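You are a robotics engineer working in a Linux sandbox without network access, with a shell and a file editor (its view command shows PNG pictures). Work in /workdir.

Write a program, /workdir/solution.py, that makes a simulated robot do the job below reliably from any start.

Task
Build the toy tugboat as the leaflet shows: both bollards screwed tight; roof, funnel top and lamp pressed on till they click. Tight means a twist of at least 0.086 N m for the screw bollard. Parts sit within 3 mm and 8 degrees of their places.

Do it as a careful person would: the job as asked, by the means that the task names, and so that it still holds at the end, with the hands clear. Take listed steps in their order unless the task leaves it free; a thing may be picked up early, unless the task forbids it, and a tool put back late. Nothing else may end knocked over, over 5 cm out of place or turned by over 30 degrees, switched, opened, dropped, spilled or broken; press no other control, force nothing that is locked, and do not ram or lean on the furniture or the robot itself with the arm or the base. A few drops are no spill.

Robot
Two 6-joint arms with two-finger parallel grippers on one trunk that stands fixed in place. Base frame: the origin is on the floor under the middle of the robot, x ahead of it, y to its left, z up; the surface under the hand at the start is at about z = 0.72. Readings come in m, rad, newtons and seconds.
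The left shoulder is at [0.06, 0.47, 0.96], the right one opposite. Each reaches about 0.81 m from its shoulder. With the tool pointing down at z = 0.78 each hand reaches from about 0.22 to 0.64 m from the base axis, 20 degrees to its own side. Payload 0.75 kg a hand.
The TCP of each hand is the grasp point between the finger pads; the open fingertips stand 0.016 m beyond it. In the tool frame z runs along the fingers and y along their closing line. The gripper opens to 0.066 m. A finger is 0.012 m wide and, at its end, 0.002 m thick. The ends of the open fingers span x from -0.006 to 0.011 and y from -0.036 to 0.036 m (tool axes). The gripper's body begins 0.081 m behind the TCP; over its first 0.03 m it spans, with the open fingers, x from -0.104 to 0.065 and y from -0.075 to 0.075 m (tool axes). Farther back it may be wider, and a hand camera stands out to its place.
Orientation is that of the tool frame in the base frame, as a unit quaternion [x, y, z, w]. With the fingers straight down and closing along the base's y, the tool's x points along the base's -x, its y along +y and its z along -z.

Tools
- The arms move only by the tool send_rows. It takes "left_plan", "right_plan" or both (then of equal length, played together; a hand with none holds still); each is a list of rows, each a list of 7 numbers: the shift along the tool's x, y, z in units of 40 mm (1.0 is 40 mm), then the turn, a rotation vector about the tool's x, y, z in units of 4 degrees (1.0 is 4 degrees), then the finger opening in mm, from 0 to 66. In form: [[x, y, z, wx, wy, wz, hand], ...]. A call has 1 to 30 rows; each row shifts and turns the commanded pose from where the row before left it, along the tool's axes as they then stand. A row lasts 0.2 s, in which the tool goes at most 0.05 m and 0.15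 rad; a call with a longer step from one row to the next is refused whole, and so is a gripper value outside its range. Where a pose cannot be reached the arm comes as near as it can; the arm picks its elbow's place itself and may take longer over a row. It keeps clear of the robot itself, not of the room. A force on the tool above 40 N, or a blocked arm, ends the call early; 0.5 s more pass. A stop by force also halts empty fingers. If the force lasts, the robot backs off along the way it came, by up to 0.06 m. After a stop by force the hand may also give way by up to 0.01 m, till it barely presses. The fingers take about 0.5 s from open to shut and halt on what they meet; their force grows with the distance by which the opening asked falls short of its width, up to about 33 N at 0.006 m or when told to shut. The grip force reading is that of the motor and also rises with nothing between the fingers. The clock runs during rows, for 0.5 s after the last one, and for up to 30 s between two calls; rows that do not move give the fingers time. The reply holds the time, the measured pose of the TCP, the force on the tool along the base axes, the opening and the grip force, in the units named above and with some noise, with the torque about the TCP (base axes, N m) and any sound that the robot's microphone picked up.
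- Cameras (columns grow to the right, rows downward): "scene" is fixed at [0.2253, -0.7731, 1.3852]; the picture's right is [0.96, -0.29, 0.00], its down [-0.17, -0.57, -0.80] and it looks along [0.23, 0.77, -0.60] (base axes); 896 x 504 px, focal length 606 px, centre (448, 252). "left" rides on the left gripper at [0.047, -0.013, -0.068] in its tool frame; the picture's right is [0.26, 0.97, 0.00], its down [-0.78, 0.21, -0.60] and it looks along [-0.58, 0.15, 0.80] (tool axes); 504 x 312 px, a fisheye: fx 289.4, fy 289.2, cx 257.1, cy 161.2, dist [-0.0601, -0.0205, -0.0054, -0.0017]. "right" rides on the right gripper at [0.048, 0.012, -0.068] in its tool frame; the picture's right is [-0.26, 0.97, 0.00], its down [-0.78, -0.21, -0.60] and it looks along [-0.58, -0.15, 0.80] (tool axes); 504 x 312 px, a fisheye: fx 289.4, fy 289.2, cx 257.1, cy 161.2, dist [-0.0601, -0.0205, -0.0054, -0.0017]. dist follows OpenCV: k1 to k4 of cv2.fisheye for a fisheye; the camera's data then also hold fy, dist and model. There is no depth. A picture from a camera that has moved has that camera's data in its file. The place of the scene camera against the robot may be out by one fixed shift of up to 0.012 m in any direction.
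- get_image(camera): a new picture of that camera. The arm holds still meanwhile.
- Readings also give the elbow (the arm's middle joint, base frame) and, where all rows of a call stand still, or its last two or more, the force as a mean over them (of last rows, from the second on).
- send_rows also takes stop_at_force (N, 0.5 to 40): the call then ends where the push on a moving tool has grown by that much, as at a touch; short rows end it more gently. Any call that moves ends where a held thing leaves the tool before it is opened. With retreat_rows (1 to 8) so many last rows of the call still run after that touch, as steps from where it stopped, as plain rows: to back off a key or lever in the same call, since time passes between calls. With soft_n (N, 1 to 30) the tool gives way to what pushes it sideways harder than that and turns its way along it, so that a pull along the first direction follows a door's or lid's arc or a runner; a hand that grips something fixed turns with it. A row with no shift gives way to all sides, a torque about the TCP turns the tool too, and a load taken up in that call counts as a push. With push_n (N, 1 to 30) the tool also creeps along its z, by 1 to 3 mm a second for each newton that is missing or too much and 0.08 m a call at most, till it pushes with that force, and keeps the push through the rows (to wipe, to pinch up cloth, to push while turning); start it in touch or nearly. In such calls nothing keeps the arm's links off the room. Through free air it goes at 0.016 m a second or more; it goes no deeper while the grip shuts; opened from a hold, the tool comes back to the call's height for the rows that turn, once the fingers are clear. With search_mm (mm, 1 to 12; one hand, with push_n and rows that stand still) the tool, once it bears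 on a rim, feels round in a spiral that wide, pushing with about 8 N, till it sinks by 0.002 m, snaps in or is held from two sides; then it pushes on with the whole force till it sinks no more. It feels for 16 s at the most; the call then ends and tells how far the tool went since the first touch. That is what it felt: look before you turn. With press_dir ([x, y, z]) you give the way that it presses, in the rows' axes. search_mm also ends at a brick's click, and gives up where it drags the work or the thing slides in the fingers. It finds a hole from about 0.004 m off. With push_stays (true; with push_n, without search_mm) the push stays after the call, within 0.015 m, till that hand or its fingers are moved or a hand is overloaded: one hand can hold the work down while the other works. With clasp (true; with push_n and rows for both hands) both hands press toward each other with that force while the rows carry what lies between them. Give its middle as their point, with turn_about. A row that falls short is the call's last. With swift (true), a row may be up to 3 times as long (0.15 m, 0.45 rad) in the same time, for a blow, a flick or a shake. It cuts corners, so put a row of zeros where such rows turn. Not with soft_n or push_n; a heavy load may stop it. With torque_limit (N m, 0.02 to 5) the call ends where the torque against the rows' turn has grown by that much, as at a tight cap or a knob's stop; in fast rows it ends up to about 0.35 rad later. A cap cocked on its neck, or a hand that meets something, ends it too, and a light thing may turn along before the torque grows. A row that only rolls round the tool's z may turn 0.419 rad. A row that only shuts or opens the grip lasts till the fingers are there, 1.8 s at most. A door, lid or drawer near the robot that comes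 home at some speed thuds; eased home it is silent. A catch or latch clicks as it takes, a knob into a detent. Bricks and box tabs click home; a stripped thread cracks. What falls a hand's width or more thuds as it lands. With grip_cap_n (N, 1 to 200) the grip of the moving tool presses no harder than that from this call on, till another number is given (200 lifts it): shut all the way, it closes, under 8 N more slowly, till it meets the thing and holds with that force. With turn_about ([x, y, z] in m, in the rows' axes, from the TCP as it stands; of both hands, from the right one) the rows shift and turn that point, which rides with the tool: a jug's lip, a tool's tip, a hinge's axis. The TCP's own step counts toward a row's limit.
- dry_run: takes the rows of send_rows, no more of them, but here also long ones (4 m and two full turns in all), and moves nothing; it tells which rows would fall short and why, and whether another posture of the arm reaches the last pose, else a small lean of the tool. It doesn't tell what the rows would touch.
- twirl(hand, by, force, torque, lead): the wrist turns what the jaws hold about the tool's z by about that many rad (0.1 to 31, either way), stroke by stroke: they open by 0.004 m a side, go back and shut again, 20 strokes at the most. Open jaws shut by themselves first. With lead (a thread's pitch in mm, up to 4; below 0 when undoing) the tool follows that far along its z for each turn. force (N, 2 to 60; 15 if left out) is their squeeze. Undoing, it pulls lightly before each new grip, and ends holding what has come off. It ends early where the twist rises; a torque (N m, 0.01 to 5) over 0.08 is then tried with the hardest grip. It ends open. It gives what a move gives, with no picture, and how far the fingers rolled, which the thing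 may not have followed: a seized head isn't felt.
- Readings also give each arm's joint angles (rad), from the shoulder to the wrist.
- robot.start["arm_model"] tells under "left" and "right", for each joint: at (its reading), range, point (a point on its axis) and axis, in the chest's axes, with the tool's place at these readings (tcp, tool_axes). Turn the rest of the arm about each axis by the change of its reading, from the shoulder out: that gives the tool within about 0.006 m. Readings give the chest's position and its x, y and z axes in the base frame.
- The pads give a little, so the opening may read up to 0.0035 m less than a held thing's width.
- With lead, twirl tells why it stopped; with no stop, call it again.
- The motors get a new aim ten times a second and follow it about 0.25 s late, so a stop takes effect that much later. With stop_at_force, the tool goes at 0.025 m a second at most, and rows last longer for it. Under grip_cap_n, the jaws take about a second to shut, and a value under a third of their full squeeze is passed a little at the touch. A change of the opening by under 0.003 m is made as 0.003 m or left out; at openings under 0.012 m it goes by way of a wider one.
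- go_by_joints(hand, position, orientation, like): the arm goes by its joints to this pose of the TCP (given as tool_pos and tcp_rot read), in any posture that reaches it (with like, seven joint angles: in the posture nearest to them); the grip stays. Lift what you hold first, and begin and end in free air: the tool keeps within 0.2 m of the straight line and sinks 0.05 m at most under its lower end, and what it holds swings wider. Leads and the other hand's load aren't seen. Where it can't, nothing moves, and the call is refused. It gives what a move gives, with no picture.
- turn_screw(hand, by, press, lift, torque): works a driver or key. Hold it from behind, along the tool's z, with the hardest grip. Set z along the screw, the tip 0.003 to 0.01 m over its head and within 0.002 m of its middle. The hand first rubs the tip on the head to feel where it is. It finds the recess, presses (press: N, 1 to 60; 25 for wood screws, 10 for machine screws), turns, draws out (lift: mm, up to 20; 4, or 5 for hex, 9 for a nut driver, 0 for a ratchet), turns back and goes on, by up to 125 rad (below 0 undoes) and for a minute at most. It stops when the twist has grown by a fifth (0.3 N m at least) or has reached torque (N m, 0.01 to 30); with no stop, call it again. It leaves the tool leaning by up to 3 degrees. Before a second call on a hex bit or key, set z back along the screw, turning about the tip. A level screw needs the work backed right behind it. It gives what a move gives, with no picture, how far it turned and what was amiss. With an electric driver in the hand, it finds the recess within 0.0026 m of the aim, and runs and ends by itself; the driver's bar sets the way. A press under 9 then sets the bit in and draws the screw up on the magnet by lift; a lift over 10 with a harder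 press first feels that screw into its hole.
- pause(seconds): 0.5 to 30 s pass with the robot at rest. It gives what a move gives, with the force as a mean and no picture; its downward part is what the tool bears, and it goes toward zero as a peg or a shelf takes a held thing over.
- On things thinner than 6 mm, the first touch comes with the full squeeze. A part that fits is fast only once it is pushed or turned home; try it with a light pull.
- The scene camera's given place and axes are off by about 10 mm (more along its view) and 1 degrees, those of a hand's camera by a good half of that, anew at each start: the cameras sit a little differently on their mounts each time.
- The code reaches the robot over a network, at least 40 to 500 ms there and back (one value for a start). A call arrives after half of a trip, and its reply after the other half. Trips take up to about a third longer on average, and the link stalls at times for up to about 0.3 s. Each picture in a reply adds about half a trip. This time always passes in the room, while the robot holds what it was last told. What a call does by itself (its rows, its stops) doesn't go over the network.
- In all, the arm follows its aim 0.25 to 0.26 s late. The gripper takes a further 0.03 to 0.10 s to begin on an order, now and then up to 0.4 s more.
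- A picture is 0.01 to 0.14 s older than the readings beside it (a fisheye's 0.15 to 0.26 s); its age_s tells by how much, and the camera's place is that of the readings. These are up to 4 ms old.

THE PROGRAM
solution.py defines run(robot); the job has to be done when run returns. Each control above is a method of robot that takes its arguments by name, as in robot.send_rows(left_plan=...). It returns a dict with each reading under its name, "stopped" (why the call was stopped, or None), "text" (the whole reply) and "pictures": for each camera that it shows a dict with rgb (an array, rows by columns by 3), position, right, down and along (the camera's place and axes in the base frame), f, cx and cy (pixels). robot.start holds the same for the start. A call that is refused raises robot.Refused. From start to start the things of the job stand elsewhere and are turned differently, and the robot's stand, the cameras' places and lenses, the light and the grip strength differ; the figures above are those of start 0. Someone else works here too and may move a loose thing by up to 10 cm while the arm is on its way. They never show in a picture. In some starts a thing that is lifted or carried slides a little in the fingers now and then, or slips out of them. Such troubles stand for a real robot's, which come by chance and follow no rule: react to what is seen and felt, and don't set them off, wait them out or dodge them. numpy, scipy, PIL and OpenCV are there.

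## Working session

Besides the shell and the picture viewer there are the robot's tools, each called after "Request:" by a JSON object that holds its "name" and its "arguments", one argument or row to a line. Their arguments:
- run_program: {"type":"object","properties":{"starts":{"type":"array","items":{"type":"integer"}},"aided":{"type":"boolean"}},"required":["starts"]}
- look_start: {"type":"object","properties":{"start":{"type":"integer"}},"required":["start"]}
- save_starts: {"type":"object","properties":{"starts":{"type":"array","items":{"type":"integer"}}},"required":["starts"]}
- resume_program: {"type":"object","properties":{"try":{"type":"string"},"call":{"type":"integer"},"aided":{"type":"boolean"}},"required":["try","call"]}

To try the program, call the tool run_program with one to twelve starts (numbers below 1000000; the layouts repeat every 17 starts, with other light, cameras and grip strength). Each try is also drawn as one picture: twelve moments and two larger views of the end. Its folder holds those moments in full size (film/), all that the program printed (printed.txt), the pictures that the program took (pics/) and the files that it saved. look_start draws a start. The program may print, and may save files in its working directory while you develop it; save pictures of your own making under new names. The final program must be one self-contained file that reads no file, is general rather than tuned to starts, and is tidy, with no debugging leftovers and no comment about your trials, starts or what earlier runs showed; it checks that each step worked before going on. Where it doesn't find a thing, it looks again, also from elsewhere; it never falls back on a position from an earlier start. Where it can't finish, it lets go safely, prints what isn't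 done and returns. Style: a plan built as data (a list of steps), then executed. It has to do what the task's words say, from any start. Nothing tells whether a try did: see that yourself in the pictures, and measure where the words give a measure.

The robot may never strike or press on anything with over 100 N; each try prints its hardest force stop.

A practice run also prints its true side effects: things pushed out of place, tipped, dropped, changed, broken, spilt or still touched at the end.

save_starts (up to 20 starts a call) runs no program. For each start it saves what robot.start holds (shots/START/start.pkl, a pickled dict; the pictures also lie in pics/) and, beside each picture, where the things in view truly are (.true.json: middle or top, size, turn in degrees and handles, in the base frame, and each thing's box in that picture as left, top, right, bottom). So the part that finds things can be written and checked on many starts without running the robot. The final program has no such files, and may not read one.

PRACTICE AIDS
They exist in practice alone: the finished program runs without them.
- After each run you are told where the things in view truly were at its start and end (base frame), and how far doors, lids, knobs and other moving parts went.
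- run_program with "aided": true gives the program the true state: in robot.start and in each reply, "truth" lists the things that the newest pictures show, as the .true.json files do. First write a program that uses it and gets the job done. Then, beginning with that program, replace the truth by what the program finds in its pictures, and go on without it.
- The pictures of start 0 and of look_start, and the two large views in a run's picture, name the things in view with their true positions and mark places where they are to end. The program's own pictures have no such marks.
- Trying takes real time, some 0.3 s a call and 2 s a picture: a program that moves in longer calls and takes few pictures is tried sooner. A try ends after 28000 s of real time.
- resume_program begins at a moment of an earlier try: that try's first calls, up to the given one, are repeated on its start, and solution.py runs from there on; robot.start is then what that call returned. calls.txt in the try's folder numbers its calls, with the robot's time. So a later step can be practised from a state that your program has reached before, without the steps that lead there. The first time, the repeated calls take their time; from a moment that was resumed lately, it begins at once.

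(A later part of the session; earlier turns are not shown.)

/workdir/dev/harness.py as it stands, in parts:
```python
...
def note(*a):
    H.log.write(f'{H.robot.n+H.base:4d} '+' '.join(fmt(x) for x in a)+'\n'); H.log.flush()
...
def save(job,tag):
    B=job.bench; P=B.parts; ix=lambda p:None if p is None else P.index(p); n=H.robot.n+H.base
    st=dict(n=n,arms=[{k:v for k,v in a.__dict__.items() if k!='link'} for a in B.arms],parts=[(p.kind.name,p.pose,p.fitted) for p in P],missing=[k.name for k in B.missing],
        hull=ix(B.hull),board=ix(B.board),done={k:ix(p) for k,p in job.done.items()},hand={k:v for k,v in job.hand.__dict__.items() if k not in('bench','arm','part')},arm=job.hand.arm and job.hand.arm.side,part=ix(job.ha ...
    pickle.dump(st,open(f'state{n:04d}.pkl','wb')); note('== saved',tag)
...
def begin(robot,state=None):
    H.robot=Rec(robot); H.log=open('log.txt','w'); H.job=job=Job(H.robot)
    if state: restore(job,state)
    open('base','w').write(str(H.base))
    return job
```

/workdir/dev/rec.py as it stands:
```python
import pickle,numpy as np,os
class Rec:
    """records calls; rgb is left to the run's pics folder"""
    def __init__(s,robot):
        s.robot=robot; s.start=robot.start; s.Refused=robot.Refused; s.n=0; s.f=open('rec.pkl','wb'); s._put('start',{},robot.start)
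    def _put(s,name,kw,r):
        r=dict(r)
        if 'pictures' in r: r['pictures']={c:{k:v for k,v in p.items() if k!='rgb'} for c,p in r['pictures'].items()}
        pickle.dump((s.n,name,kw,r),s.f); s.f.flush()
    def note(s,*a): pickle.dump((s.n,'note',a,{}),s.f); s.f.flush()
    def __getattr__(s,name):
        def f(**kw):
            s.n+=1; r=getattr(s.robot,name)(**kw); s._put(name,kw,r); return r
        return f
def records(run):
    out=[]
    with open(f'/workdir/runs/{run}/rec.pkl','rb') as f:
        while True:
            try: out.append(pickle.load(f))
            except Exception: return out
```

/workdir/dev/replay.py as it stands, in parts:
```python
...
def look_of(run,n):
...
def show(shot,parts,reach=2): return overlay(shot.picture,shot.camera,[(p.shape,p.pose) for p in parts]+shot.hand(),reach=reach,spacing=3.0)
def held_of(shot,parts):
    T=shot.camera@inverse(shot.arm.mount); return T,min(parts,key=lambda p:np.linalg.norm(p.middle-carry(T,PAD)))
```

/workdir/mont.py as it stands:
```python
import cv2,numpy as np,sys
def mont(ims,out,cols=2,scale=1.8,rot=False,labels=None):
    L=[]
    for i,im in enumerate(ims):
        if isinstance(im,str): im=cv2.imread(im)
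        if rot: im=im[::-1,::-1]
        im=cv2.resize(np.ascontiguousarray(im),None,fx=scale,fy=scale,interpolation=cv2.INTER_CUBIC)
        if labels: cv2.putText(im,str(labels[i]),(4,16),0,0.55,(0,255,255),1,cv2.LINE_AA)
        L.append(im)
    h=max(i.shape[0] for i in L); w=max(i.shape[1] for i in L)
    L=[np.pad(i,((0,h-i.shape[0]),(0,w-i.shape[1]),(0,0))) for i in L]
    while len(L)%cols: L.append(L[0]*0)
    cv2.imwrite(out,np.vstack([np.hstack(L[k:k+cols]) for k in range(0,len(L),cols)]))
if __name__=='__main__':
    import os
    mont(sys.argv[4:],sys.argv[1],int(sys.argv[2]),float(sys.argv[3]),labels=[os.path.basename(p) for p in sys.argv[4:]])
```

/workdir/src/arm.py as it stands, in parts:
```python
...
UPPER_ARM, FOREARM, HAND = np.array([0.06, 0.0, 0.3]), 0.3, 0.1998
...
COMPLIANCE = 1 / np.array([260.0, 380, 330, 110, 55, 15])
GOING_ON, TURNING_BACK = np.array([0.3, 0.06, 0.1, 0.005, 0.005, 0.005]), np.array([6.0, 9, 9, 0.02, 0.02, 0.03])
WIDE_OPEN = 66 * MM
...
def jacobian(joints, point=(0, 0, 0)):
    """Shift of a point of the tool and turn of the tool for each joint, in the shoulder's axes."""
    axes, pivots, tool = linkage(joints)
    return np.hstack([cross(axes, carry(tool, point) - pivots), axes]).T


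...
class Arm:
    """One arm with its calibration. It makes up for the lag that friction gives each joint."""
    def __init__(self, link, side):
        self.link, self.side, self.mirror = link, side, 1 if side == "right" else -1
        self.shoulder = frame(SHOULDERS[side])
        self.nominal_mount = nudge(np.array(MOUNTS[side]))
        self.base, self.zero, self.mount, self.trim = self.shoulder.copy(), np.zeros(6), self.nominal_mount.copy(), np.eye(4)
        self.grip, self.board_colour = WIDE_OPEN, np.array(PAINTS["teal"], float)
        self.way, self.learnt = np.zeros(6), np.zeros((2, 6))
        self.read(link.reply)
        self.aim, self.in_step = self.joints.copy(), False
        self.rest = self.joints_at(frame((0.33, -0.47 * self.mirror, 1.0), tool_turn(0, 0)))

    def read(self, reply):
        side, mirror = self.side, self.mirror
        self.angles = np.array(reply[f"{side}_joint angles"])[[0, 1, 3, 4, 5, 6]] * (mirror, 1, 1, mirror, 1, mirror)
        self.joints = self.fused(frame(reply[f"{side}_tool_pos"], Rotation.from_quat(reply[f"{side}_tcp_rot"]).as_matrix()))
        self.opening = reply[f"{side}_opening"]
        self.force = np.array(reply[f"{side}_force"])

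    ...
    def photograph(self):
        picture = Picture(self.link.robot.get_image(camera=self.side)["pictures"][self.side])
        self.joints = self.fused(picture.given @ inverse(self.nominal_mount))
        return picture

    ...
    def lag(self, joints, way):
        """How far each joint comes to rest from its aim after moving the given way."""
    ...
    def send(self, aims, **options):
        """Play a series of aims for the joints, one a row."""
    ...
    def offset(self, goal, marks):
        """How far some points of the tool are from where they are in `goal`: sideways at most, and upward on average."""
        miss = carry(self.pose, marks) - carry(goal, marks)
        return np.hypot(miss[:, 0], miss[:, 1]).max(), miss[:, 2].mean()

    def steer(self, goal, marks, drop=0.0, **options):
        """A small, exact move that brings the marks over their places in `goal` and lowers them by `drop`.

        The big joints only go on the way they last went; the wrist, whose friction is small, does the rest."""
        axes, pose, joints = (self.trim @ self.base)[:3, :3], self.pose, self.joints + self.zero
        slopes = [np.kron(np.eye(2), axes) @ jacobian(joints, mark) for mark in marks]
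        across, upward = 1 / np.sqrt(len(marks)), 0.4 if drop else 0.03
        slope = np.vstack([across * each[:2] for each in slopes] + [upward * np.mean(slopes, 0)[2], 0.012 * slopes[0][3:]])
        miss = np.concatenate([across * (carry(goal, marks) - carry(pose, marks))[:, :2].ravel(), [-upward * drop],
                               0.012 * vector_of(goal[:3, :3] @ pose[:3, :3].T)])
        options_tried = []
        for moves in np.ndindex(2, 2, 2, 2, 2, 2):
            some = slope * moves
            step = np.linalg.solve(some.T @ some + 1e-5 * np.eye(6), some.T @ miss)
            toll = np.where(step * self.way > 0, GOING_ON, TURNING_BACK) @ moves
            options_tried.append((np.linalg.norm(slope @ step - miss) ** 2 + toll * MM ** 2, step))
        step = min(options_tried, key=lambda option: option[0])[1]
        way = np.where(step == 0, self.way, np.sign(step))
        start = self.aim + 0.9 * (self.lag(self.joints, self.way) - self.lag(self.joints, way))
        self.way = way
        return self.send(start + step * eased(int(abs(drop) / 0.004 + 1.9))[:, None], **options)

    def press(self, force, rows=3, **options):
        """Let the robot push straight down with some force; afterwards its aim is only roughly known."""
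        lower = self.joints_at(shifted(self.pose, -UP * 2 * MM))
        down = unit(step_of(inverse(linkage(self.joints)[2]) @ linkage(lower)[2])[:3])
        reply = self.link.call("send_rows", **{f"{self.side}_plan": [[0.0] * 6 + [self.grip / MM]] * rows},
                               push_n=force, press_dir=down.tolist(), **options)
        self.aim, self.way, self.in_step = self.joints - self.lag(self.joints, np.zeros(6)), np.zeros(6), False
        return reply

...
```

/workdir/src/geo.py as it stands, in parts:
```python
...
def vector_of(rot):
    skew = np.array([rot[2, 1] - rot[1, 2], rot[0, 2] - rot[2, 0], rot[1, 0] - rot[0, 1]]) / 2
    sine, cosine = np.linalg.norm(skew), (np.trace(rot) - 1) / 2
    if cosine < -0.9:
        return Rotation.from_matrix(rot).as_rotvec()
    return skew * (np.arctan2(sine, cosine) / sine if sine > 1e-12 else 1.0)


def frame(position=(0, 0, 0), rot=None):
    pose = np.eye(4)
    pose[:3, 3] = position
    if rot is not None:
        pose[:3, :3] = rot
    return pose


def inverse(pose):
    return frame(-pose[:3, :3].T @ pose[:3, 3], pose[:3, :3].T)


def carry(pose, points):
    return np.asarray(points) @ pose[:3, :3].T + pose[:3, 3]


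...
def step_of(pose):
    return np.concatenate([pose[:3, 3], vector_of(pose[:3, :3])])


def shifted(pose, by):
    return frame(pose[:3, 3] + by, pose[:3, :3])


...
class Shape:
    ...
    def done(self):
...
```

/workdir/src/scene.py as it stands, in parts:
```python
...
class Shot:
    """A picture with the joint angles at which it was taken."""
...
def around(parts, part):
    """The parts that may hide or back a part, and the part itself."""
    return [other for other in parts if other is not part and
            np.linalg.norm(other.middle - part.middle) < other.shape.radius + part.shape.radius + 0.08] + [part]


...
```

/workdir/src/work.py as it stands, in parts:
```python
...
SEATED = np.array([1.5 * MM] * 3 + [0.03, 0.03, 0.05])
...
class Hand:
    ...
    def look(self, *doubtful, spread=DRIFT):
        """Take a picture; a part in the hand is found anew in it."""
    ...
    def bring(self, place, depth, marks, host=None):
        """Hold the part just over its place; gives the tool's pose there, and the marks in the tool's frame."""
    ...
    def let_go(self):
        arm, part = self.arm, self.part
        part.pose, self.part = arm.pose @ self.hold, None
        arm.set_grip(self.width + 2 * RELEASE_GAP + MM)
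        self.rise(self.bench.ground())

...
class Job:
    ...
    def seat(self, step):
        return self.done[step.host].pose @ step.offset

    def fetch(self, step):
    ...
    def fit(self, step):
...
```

View /workdir/v/a.png

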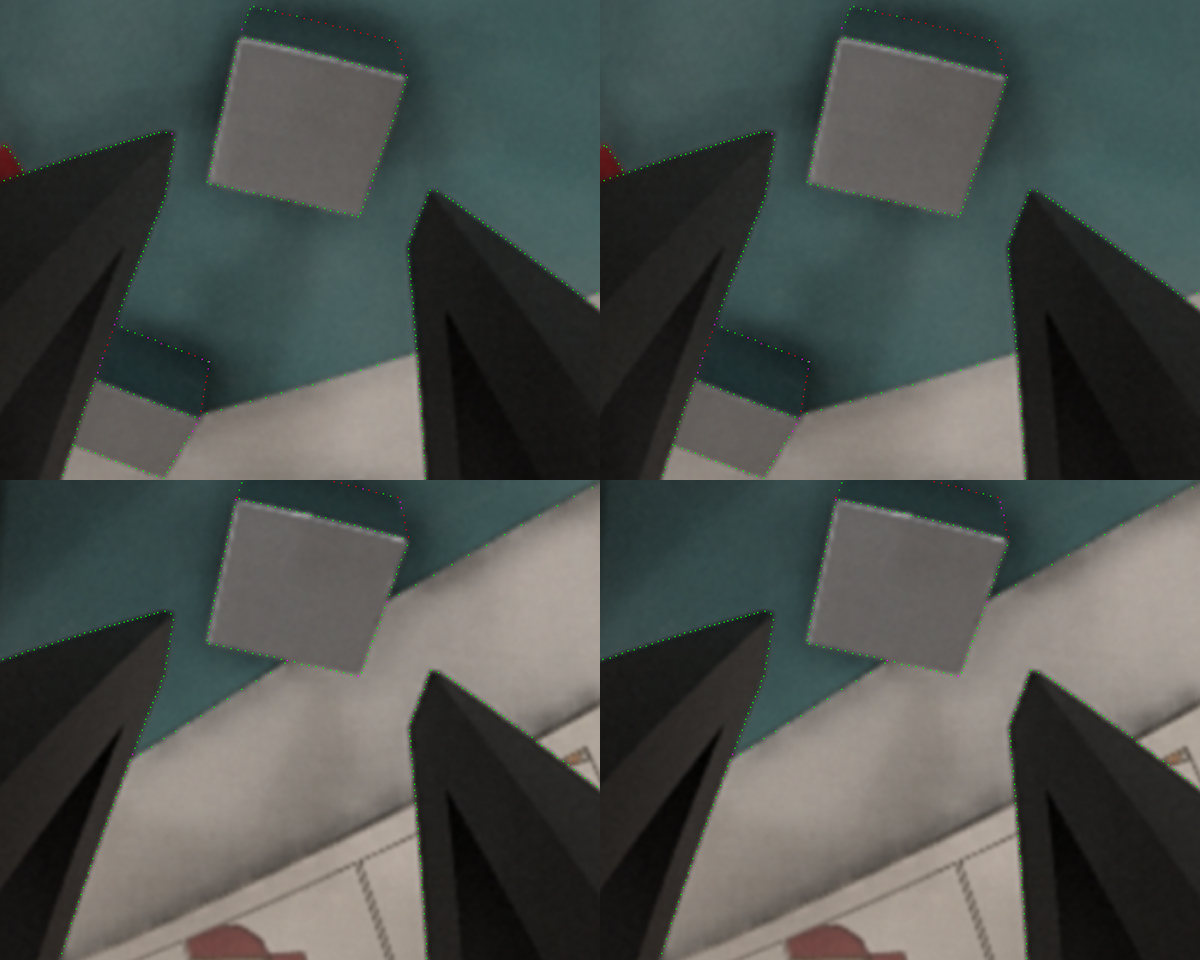

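```bash
cd /workdir; python3 - <<'E'
s=open('src/arm.py').read()
a=s.index('    def steer(self'); b=s.index('    def press(self')
s=s[:a]+'''    def steer(self, goal, marks, drop=0.0, shake=2.2 * MM):
        """A small, exact move that brings the marks over their places in `goal` and lowers them by `drop`.

        The big joints only go on the way they last went. The wrist does the rest, in a dying shake that beats its friction."""
        axes, pose, joints = (self.trim @ self.base)[:3, :3], self.pose, self.joints + self.zero
        slopes = [np.kron(np.eye(2), axes) @ jacobian(joints, mark) for mark in marks]
        across, upward = 1 / np.sqrt(len(marks)), 0.4 if drop else 0.03
        slope = np.vstack([across * each[:2] for each in slopes] + [upward * np.mean(slopes, 0)[2], 0.012 * slopes[0][3:]])
        miss = np.concatenate([across * (carry(goal, marks) - carry(pose, marks))[:, :2].ravel(), [-upward * drop],
                               0.012 * vector_of(goal[:3, :3] @ pose[:3, :3].T)])
        choices = []
        for big in np.ndindex(2, 2, 2):
            some = slope * (*big, 1, 1, 1)
            step = np.linalg.solve(some.T @ some + 1e-5 * np.eye(6), some.T @ miss)
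            toll = np.where((step * self.way)[:3] > 0, GOING_ON, TURNING_BACK) @ big
            choices.append((np.linalg.norm(slope @ step - miss) ** 2 + toll * MM ** 2, step))
        step = min(choices, key=lambda choice: choice[0])[1]
        way = np.where(step == 0, self.way, np.sign(step)) * (1, 1, 1, 0, 0, 0)
        start = self.aim + self.lag(self.joints, self.way) - self.lag(self.joints, way)
        turn = np.arange(len(DYING)) * 0.8 * np.pi + self.shakes
        roll = np.sin(turn) / max(np.sin(joints[4]), 0.45)
        wobble = np.column_stack([np.zeros((len(turn), 3)), roll, np.cos(turn), -roll * np.cos(joints[4]) + np.cos(turn + 1)])
        progress = np.minimum(np.arange(1, len(turn) + 1) / 4, 1)
        self.way, self.shakes = way, self.shakes + 1
        return self.send(start + step * progress[:, None] + wobble * DYING[:, None] * shake / HAND)

'''+s[b:]
s=s.replace("GOING_ON, TURNING_BACK = np.array([0.3, 0.06, 0.1, 0.005, 0.005, 0.005]), np.array([6.0, 9, 9, 0.02, 0.02, 0.03])","GOING_ON, TURNING_BACK = np.array([0.3, 0.06, 0.1]), np.array([6.0, 9, 9])\nDYING = np.array([0.7, 1, 1, 0.9, 0.8, 0.65, 0.5, 0.35, 0])")
s=s.replace("self.way, self.learnt = np.zeros(6), np.zeros((2, 6))","self.way, self.learnt, self.shakes = np.zeros(6), np.zeros((2, 6)), 0")
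open('src/arm.py','w').write(s)
E
cat > solution.py <<'E'
import sys; sys.path[:0]=['/workdir/src','/workdir/dev']
from harness import *
def run(robot):
    job=begin(robot,'/workdir/runs/012_start2/state0056.pkl'); B=job.bench; h=job.hand; job.done['hull']=B.hull
    for step,off in zip(STEPS[:2],((0,0,0),(-1.3,1.3,0))):
        sg=Arm.set_grip
        def spy(self,o,*a,**k):
            sg(self,o,*a,**k)
            if o==0: s=Shot(self,self.photograph()); note('after grip',s)
        Arm.set_grip=spy
        job.fetch(step); part=h.part; Arm.set_grip=sg
        s=Shot(h.arm,h.arm.photograph()); part.pose=h.arm.pose@h.hold; note('after rise',s)
        goal,marks=h.bring(lambda: job.seat(step),step.depth,step.marks,job.done[step.host]); a=h.arm
        g=shifted(goal,np.array(off)*MM); pos=lambda:(carry(a.pose,marks)-carry(goal,marks)).mean(0)/MM
        note('start',pos())
        for d in (0,0,0,2,0,2,0,2,2,2,2,2,2):
            a.steer(g,marks,d*MM); note('steer',d,pos(),a.offset(g,marks)[0]/MM,a.force,a.way)
        h.look()
        h.let_go(); seat=job.seat(step)@h.twin; part.pose=seat
        shot=h.look(part); q=fit([shot],B.parts,[part],SEATED,(8,5,3,2)); note('seated',q,step_of(inverse(seat)@part.pose),shot)
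        part.pose,part.fitted,job.done[step.name]=job.seat(step),True,part
        save(job,step.name)
E
```

```text
(no output)
```

Request:
{"name": "resume_program", "arguments": {
  "try": "012_start2",
  "call": 56,
  "aided": true
}}

```text
start 2: the program ran to its end; ended at 216 s after 74 calls; force stops 0; side effects: none; picture: runs/015_start2/film.png
truly, at the start (base frame, m): ballast weight middle [0.56, 0.228, 0.738], turned -50.0 degrees; ballast weight middle [0.505, 0.298, 0.738], turned 143.0 degrees; toy tug deck middle [0.305, 0.085, 0.737], turned -89.0 degrees; toy tug cabin middle [0.534, -0.188, 0.771], turned -126.0 degrees; wheelhouse middle [0.564, -0.022, 0.746], turned -97.0 degrees; red funnel ring middle [0.464, -0.098, 0.735], turned 79.0 degrees; white funnel ring middle [0.377, -0.206, 0.735], turned -84.0 degrees; red funnel ring middle [0.297, -0.239, 0.735], turned -114.0 degrees; toy mast middle [0.275, -0.142, 0.761], turned -83.0 degrees; pennant middle [0.232, -0.257, 0.737], turned 94.0 degrees; life ring middle [0.512, 0.426, 0.733], turned 161.0 degrees; toy barrel middle [0.427, 0.288, 0.742], turned -32.0 degrees; life ring middle [0.261, 0.328, 0.733], turned -161.0 degrees; toy barrel middle [0.443, 0.333, 0.742], turned 110.0 degrees; paddle wheel middle [0.342, 0.297, 0.751], turned 179.0 degrees; screw bollard middle [0.335, 0.426, 0.738], turned 132.0 degrees
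truly, at the end (base frame, m): ballast weight middle [0.46, 0.055, 0.756], turned 0.0 degrees; ballast weight middle [0.459, 0.118, 0.756], turned -180.0 degrees; toy tug deck middle [0.305, 0.085, 0.737], turned -89.0 degrees; toy tug cabin middle [0.534, -0.188, 0.771], turned -126.0 degrees; red funnel ring middle [0.464, -0.098, 0.735], turned 79.0 degrees; white funnel ring middle [0.377, -0.206, 0.735], turned -85.0 degrees; red funnel ring middle [0.297, -0.239, 0.735], turned -114.0 degrees; toy mast middle [0.275, -0.142, 0.761], turned -83.0 degrees; pennant middle [0.232, -0.257, 0.737], turned 94.0 degrees; life ring middle [0.512, 0.426, 0.733], turned 161.0 degrees; toy barrel middle [0.427, 0.288, 0.742], turned -32.0 degrees; life ring middle [0.261, 0.328, 0.733], turned -161.0 degrees; toy barrel middle [0.443, 0.333, 0.742], turned 110.0 degrees; paddle wheel middle [0.342, 0.297, 0.751], turned 179.0 degrees; screw bollard middle [0.335, 0.426, 0.738], turned 132.0 degrees; screw bollard middle [0.326, 0.362, 0.738], turned -93.0 degrees
```

```bash
cd /workdir; cut -c1-250 runs/015_start2/log.txt
```

```text
  56 aft ballast weight left tilt 0.00 toll 0.43 
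  58   look 0.75/601 trim [1.6 -1.4 -0.3 0.3 0.5 -0.1] part 0.78/176 [0.3 -0.0 0.0 -0.0 -0.0 -0.3] o0058
  60     settle [0.3 14.3]
  61     lower 10.00 [0.7 4.9] owed 0.63 F [-0.8 -0.3 0.9]
  62     lower 4.93 [0.5 0.7] owed 1.28 F [-0.7 -0.2 0.4]
  63     lower 0.65 [0.8 -0.7] owed 0.58 F [-0.5 0.0 0.4]
  64     settle [0.8 -1.4]
  65     settle [0.7 -1.4]
  66     settle [0.6 -1.9]
  67     settle [0.4 -2.8]
  69 after grip o0069
  69   gripped 27.30 27.70 [0.8 -2.9]
  71 after rise o0071
  73   look 0.80/1408 trim [-0.2 -0.5 -1.3 0.1 -0.2 0.1] held 0.62/232 [2.1 -0.0 1.7 0.3 -3.2 -0.2] o0073
  75   look 0.74/1359 trim [0.1 -0.7 -1.9 0.1 -0.2 0.2] held 0.64/232 [-0.2 -0.0 0.2 0.1 -0.4 -0.1] o0075
  75   host 0.73/1321 [-0.0 0.0 0.0 0.0 0.0 0.0]
  75 start [-1.2 1.0 8.3]
  76 steer 0 [-1.4 2.6 6.7] 2.93 [-2.5 1.9 1.0] [1000.0 1000.0 1000.0 0.0 -0.0 -0.0]
  77 steer 0 [1.7 -0.7 6.5] 1.92 [0.9 -0.5 2.5] [1000.0 1000.0 1000.0 -0.0 -0.0 0.0]
  78 steer 0 [-0.2 0.5 6.4] 0.61 [-2.5 1.5 -0.6] [1000.0 1000.0 1000.0 -0.0 0.0 0.0]
  79 steer 2 [0.5 0.2 3.1] 0.58 [0.5 -0.3 -0.6] [1000.0 1000.0 1000.0 -0.0 -0.0 0.0]
  80 steer 0 [-0.2 0.8 3.0] 0.85 [-1.4 1.2 -1.6] [1000.0 1000.0 1000.0 -0.0 0.0 0.0]
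  81 steer 2 [0.1 -0.1 1.9] 0.13 [-2.7 0.9 1.0] [1000.0 1000.0 1000.0 -0.0 -0.0 0.0]
  82 steer 0 [0.0 0.9 1.6] 0.89 [-1.9 1.7 1.7] [1000.0 1000.0 1000.0 0.0 0.0 -0.0]
  83 steer 2 [1.3 -0.5 1.5] 1.40 [-2.9 3.3 3.0] [1000.0 1000.0 1000.0 -0.0 -0.0 0.0]
  84 steer 2 [1.4 -1.0 1.3] 1.68 [-0.1 2.3 7.7] [1000.0 1000.0 1000.0 -0.0 0.0 0.0]
  85 steer 2 [1.1 -0.9 1.3] 1.45 [0.8 0.4 5.8] [1000.0 1000.0 1000.0 -0.0 0.0 0.0]
  86 steer 2 [0.7 -0.7 1.1] 0.99 [-0.1 0.1 10.4] [1000.0 1000.0 1000.0 -0.0 0.0 0.0]
  87 steer 2 [0.7 -0.8 1.1] 1.15 [-0.4 -0.2 8.7] [1000.0 1000.0 1000.0 0.0 0.0 -0.0]
  88 steer 2 [0.7 -1.0 1.1] 1.26 [0.0 -0.1 13.0] [1000.0 1000.0 1000.0 0.0 0.0 0.0]
  89   look 0.73/1291 trim [0.1 -0.5 -0.9 -0.1 -0.1 0.3] held 0.77/191 [-0.1 0.0 0.1 0.1 -0.6 0.1] o0089
  92 seated 0.18/160 [0.5 -0.3 -0.0 0.0 0.2 0.4] o0092
  92 == saved aft ballast weight
  92 fore ballast weight left tilt 5.00 toll 0.47 
  94   look 0.65/408 trim [-1.8 -0.6 0.6 0.5 0.1 0.1] part 0.69/186 [-0.2 -1.0 -0.0 0.0 0.0 0.2] o0094
  96     settle [0.9 8.2]
  97     settle [1.6 8.6]
  98     settle [2.2 7.7]
  99     settle [1.9 7.3]
 100     settle [0.8 6.9]
 101     lower 6.94 [0.3 1.2] owed 1.21 F [-0.1 0.2 0.9]
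 102     lower 1.21 [0.7 -0.8] owed 0.45 F [-1.1 1.3 1.2]
 103     settle [1.0 -0.8]
 104     settle [0.9 -1.2]
 105     settle [0.5 -2.0]
 107 after grip o0107
 107   gripped 27.30 27.70 [0.8 -2.1]
 109 after rise o0109
 111   look 0.73/1427 trim [-1.2 -1.3 -1.8 0.3 -0.1 0.2] held 0.69/231 [-1.3 0.1 0.7 0.5 -1.0 -0.2] o0111
 113   look 0.69/1185 trim [-1.3 -1.1 -0.8 0.2 0.1 0.2] held 0.63/236 [1.3 -0.1 -1.7 0.4 2.1 0.2] o0113
 113   host 0.67/1041 [-0.1 0.0 0.0 0.0 -0.0 -0.0]
 113 start [-2.9 0.2 8.3]
 114 steer 0 [-1.0 2.0 6.9] 0.84 [-1.8 3.0 0.7] [1000.0 1000.0 1000.0 0.0 -0.0 -0.0]
 115 steer 0 [-1.2 1.1 6.3] 0.23 [-0.8 0.4 0.0] [1000.0 1000.0 1000.0 -0.0 -0.0 0.0]
 116 steer 0 [-1.5 1.3 4.0] 0.18 [-0.9 -1.3 -1.5] [1000.0 1000.0 1000.0 0.0 0.0 0.0]
 117 steer 2 [-1.1 0.8 3.6] 0.56 [0.8 -1.7 -0.9] [1000.0 1000.0 1000.0 0.0 -0.0 -0.0]
 118 steer 0 [-1.2 1.1 3.1] 0.31 [-0.8 0.2 -1.2] [1000.0 1000.0 1000.0 0.0 0.0 -0.0]
 119 steer 2 [-1.6 1.3 2.1] 0.36 [-1.5 0.5 -0.5] [1000.0 1000.0 1000.0 0.0 -0.0 -0.0]
 120 steer 0 [-1.4 1.0 1.5] 0.37 [-1.4 1.3 3.1] [1000.0 1000.0 1000.0 0.0 -0.0 0.0]
 121 steer 2 [-0.2 0.8 1.4] 1.23 [-0.1 -0.7 3.8] [1000.0 1000.0 1000.0 0.0 -0.0 0.0]
 122 steer 2 [-0.2 0.9 1.3] 1.19 [-0.6 0.1 4.2] [1000.0 1000.0 1000.0 -0.0 0.0 -0.0]
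 123 steer 2 [-0.2 0.8 1.4] 1.25 [-2.6 1.8 4.7] [1000.0 1000.0 1000.0 -0.0 0.0 0.0]
 124 steer 2 [-0.1 0.6 1.1] 1.48 [-0.3 -1.7 7.8] [1000.0 1000.0 1000.0 -0.0 0.0 0.0]
 125 steer 2 [-0.1 0.6 1.1] 1.49 [0.0 -1.0 7.5] [1000.0 1000.0 1000.0 -0.0 0.0 0.0]
 126 steer 2 [0.1 0.5 0.9] 1.56 [0.6 0.1 11.5] [1000.0 1000.0 1000.0 -0.0 0.0 -0.0]
 127   look 0.67/1052 trim [-0.7 -0.8 -0.8 0.2 0.2 0.2] held 0.73/191 [-1.1 -0.1 1.1 -0.2 -2.5 -0.1] o0127
 130 seated 0.85/158 [0.5 -0.6 0.3 0.1 0.4 -0.2] o0130
 130 == saved fore ballast weight
```

```bash
cd /workdir/dev; cat > t29.py <<'E'
from replay import *
ims=[]
for n in (69,71,73,92,107,109,111,113):
    shot,P=look_of('015',n); T,p=held_of(shot,P); p0=p.pose; A=T@frame(PAD)
    ims.append(show(shot,P)[100:480,280:720])
    if n==92: continue
    for dx in (-3,0,3):
        p.pose=shifted(p0,T[:3,0]*(1,1,0)*dx*MM)
        q=fit([shot],around(P,p),[p],IN_HAND*(4,1,0.1,1,0.1,1),(8,5,3,2),A,True); print(n,dx,np.round(q,2),step_of(inverse(A)@p.pose@inverse(p0)@A)/U, 'in hand',step_of(inverse(A)@p.pose)[:3]/MM)
mont(ims,'/workdir/v/a.png',4,0.9)
E
python3 t29.py
```

```text
69 -3 [  0.25 231.  ] [-3.04 -0.46 -0.   -0.06  0.   -0.22] in hand [-3.39  0.41 10.54]
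69 0 [  0.68 237.  ] [ 1.95 -0.56  0.01  0.02 -0.1  -0.48] in hand [ 1.58  0.3  10.55]
69 3 [  0.68 236.  ] [ 1.94 -0.56  0.04  0.   -0.11 -0.5 ] in hand [ 1.56  0.3  10.58]
71 -3 [  0.23 233.  ] [-0.62 -0.03  0.02  0.47  0.   -0.17] in hand [-0.88 -0.12 10.57]
71 0 [  0.79 237.  ] [ 2.08  0.01  0.01  0.26 -0.03 -0.21] in hand [ 1.81 -0.04 10.56]
71 3 [  0.79 237.  ] [ 2.08  0.01  0.02  0.26 -0.03 -0.21] in hand [ 1.81 -0.04 10.56]
73 -3 [  0.62 232.  ] [-0.01 -0.02  0.02  0.17 -0.01  0.03] in hand [ 1.28 -0.16 12.23]
73 0 [  0.62 232.  ] [ 0.   -0.02  0.    0.17 -0.    0.02] in hand [ 1.29 -0.16 12.2 ]
73 3 [  0.34 237.  ] [ 4.54 -0.1  -0.02  0.12  0.01  0.09] in hand [ 5.83 -0.23 12.19]
107 -3 [  0.75 211.  ] [-0.9   0.49  0.3   0.6  -0.03  0.31] in hand [ 0.69 -0.3  11.58]
107 0 [  0.71 232.  ] [-0.75  0.51  0.04  0.79  0.04  0.48] in hand [ 0.86 -0.31 11.33]
107 3 [  0.67 234.  ] [-0.58  0.55 -0.23  0.82  0.12  0.49] in hand [ 1.04 -0.27 11.05]
109 -3 [  0.84 232.  ] [-0.96 -0.09  0.33  0.58 -0.02 -0.18] in hand [ 0.59 -0.21 11.63]
109 0 [  0.82 233.  ] [-0.82 -0.15  0.07  0.42  0.01 -0.24] in hand [ 0.73 -0.24 11.37]
109 3 [  0.78 234.  ] [-0.68 -0.2  -0.2   0.26  0.01 -0.31] in hand [ 0.87 -0.26 11.1 ]
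111 -3 [  0.7 230. ] [-0.18  0.03  0.27  0.14 -0.13  0.  ] in hand [-0.14 -0.02 12.32]
111 0 [  0.69 231.  ] [-0.01 -0.    0.01  0.19 -0.02  0.05] in hand [ 0.05 -0.07 12.07]
111 3 [  0.65 232.  ] [ 0.16 -0.07 -0.25  0.16  0.09  0.03] in hand [ 0.24 -0.13 11.8 ]
113 -3 [  0.66 236.  ] [-0.07  0.    0.17  0.42  0.02  0.21] in hand [ 1.76 -0.28 10.54]
113 0 [  0.64 236.  ] [ 0.03 -0.   -0.03  0.36  0.04  0.16] in hand [ 1.87 -0.27 10.34]
113 3 [  0.62 237.  ] [ 0.14  0.09 -0.23  0.3   0.07  0.16] in hand [ 1.99 -0.17 10.13]
```

View /workdir/v/a.png

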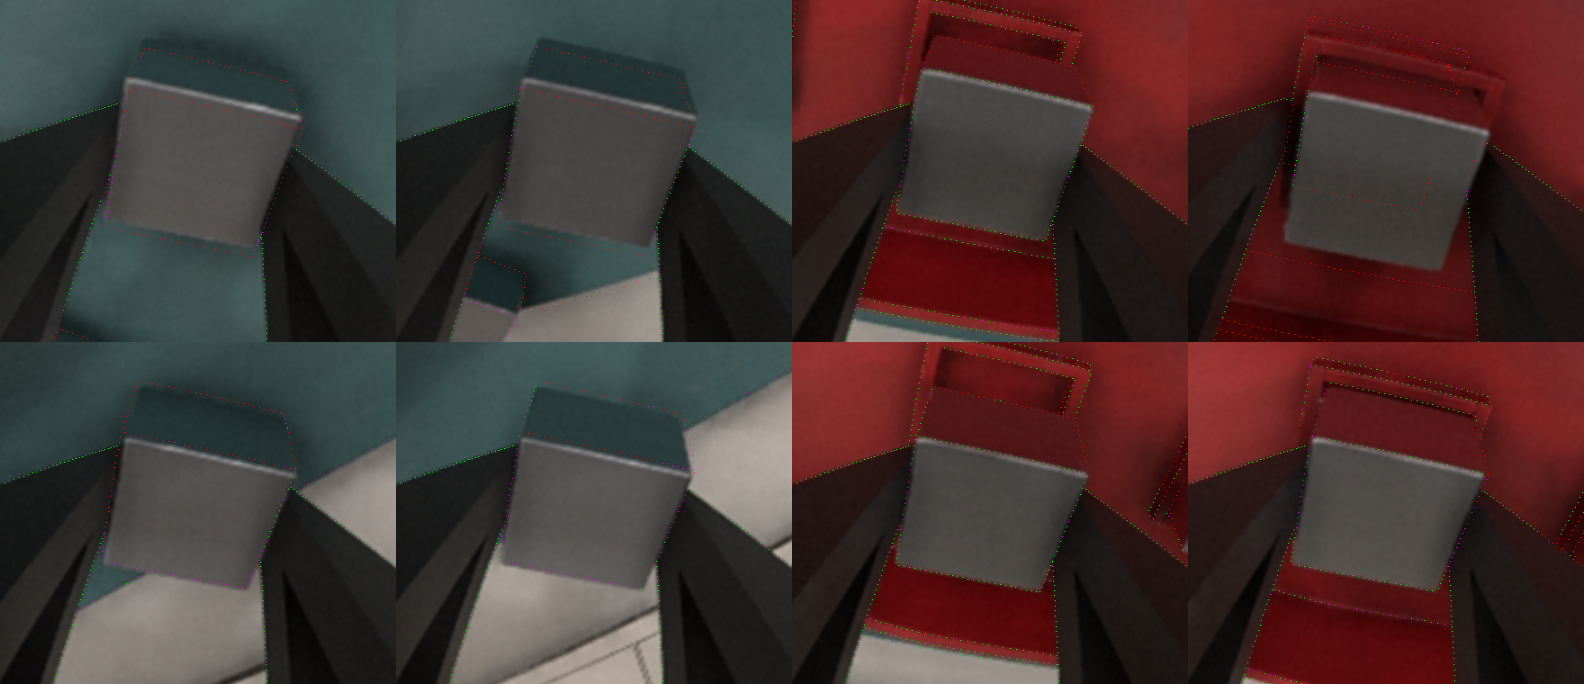

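```bash
cd /workdir/dev; cat > calls.py <<'E'
import sys; from rec import *; import glob,numpy as np
run=os.path.basename(sorted(glob.glob(f'/workdir/runs/{sys.argv[1]}*'))[0]); base=int(open(f'/workdir/runs/{run}/base').read()); lo,hi=int(sys.argv[2]),int(sys.argv[3])
for n,name,kw,r in records(run):
    if lo<=n+base<=hi and name!='note':
        s='left' if 'left_plan' in kw or kw.get('hand')=='left' or kw.get('camera')=='left' else 'right'
        if name=='get_image': p=r['pictures'][kw['camera']]; print(n+base,name,np.round(p['position'],4),p.get('age_s')); continue
        rows=np.array(kw.get(s+'_plan',[[0]*7]))
        ex={k:v for k,v in r.items() if not k.startswith(('left_','right_','chest','pictures','text','truth','clock','stopped','left j','right j'))}
        print(n+base,name,s,len(rows),np.round(rows[:,:3].sum(0)*40,1),rows[-1,6].round(1),{k:v for k,v in kw.items() if 'plan' not in k and k not in('position','orientation','like','hand','press_dir')},r['clock'],r[s+'_tool_pos'],r[s+'_opening'],r[s+'_force'],r[s+'_ft_torque'],r['stopped'],ex or '')
E
python3 calls.py 015 88 93
```

```text
88 send_rows left 9 [0.6 0.9 1.8] 0.0 {} 138.9 [0.4654, 0.1144, 0.7727] 0.0273 [0.0, -0.1, 13.0] [0.26, -0.01, 0.0] None 
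89 get_image [0.4219 0.1078 0.8433] 0.23
90 send_rows left 1 [0. 0. 0.] 32.7 {} 140.2 [0.4635, 0.1156, 0.7659] 0.0355 [1.6, -1.0, 5.0] [-0.07, 0.04, 0.03] None 
91 send_rows left 7 [ -7.5  -5.9 -50. ] 32.7 {} 142.2 [0.462, 0.1176, 0.7885] 0.0355 [1.1, -0.8, -4.8] [0.02, -0.03, 0.0] None 
92 get_image [0.4195 0.1099 0.8598] 0.224
93 send_rows left 15 [-28.4 134.4  20. ] 35.7 {} 146.2 [0.5619, 0.2254, 0.7828] 0.0355 [1.9, -0.7, 0.9] [0.0, 0.03, -0.03] None 
```

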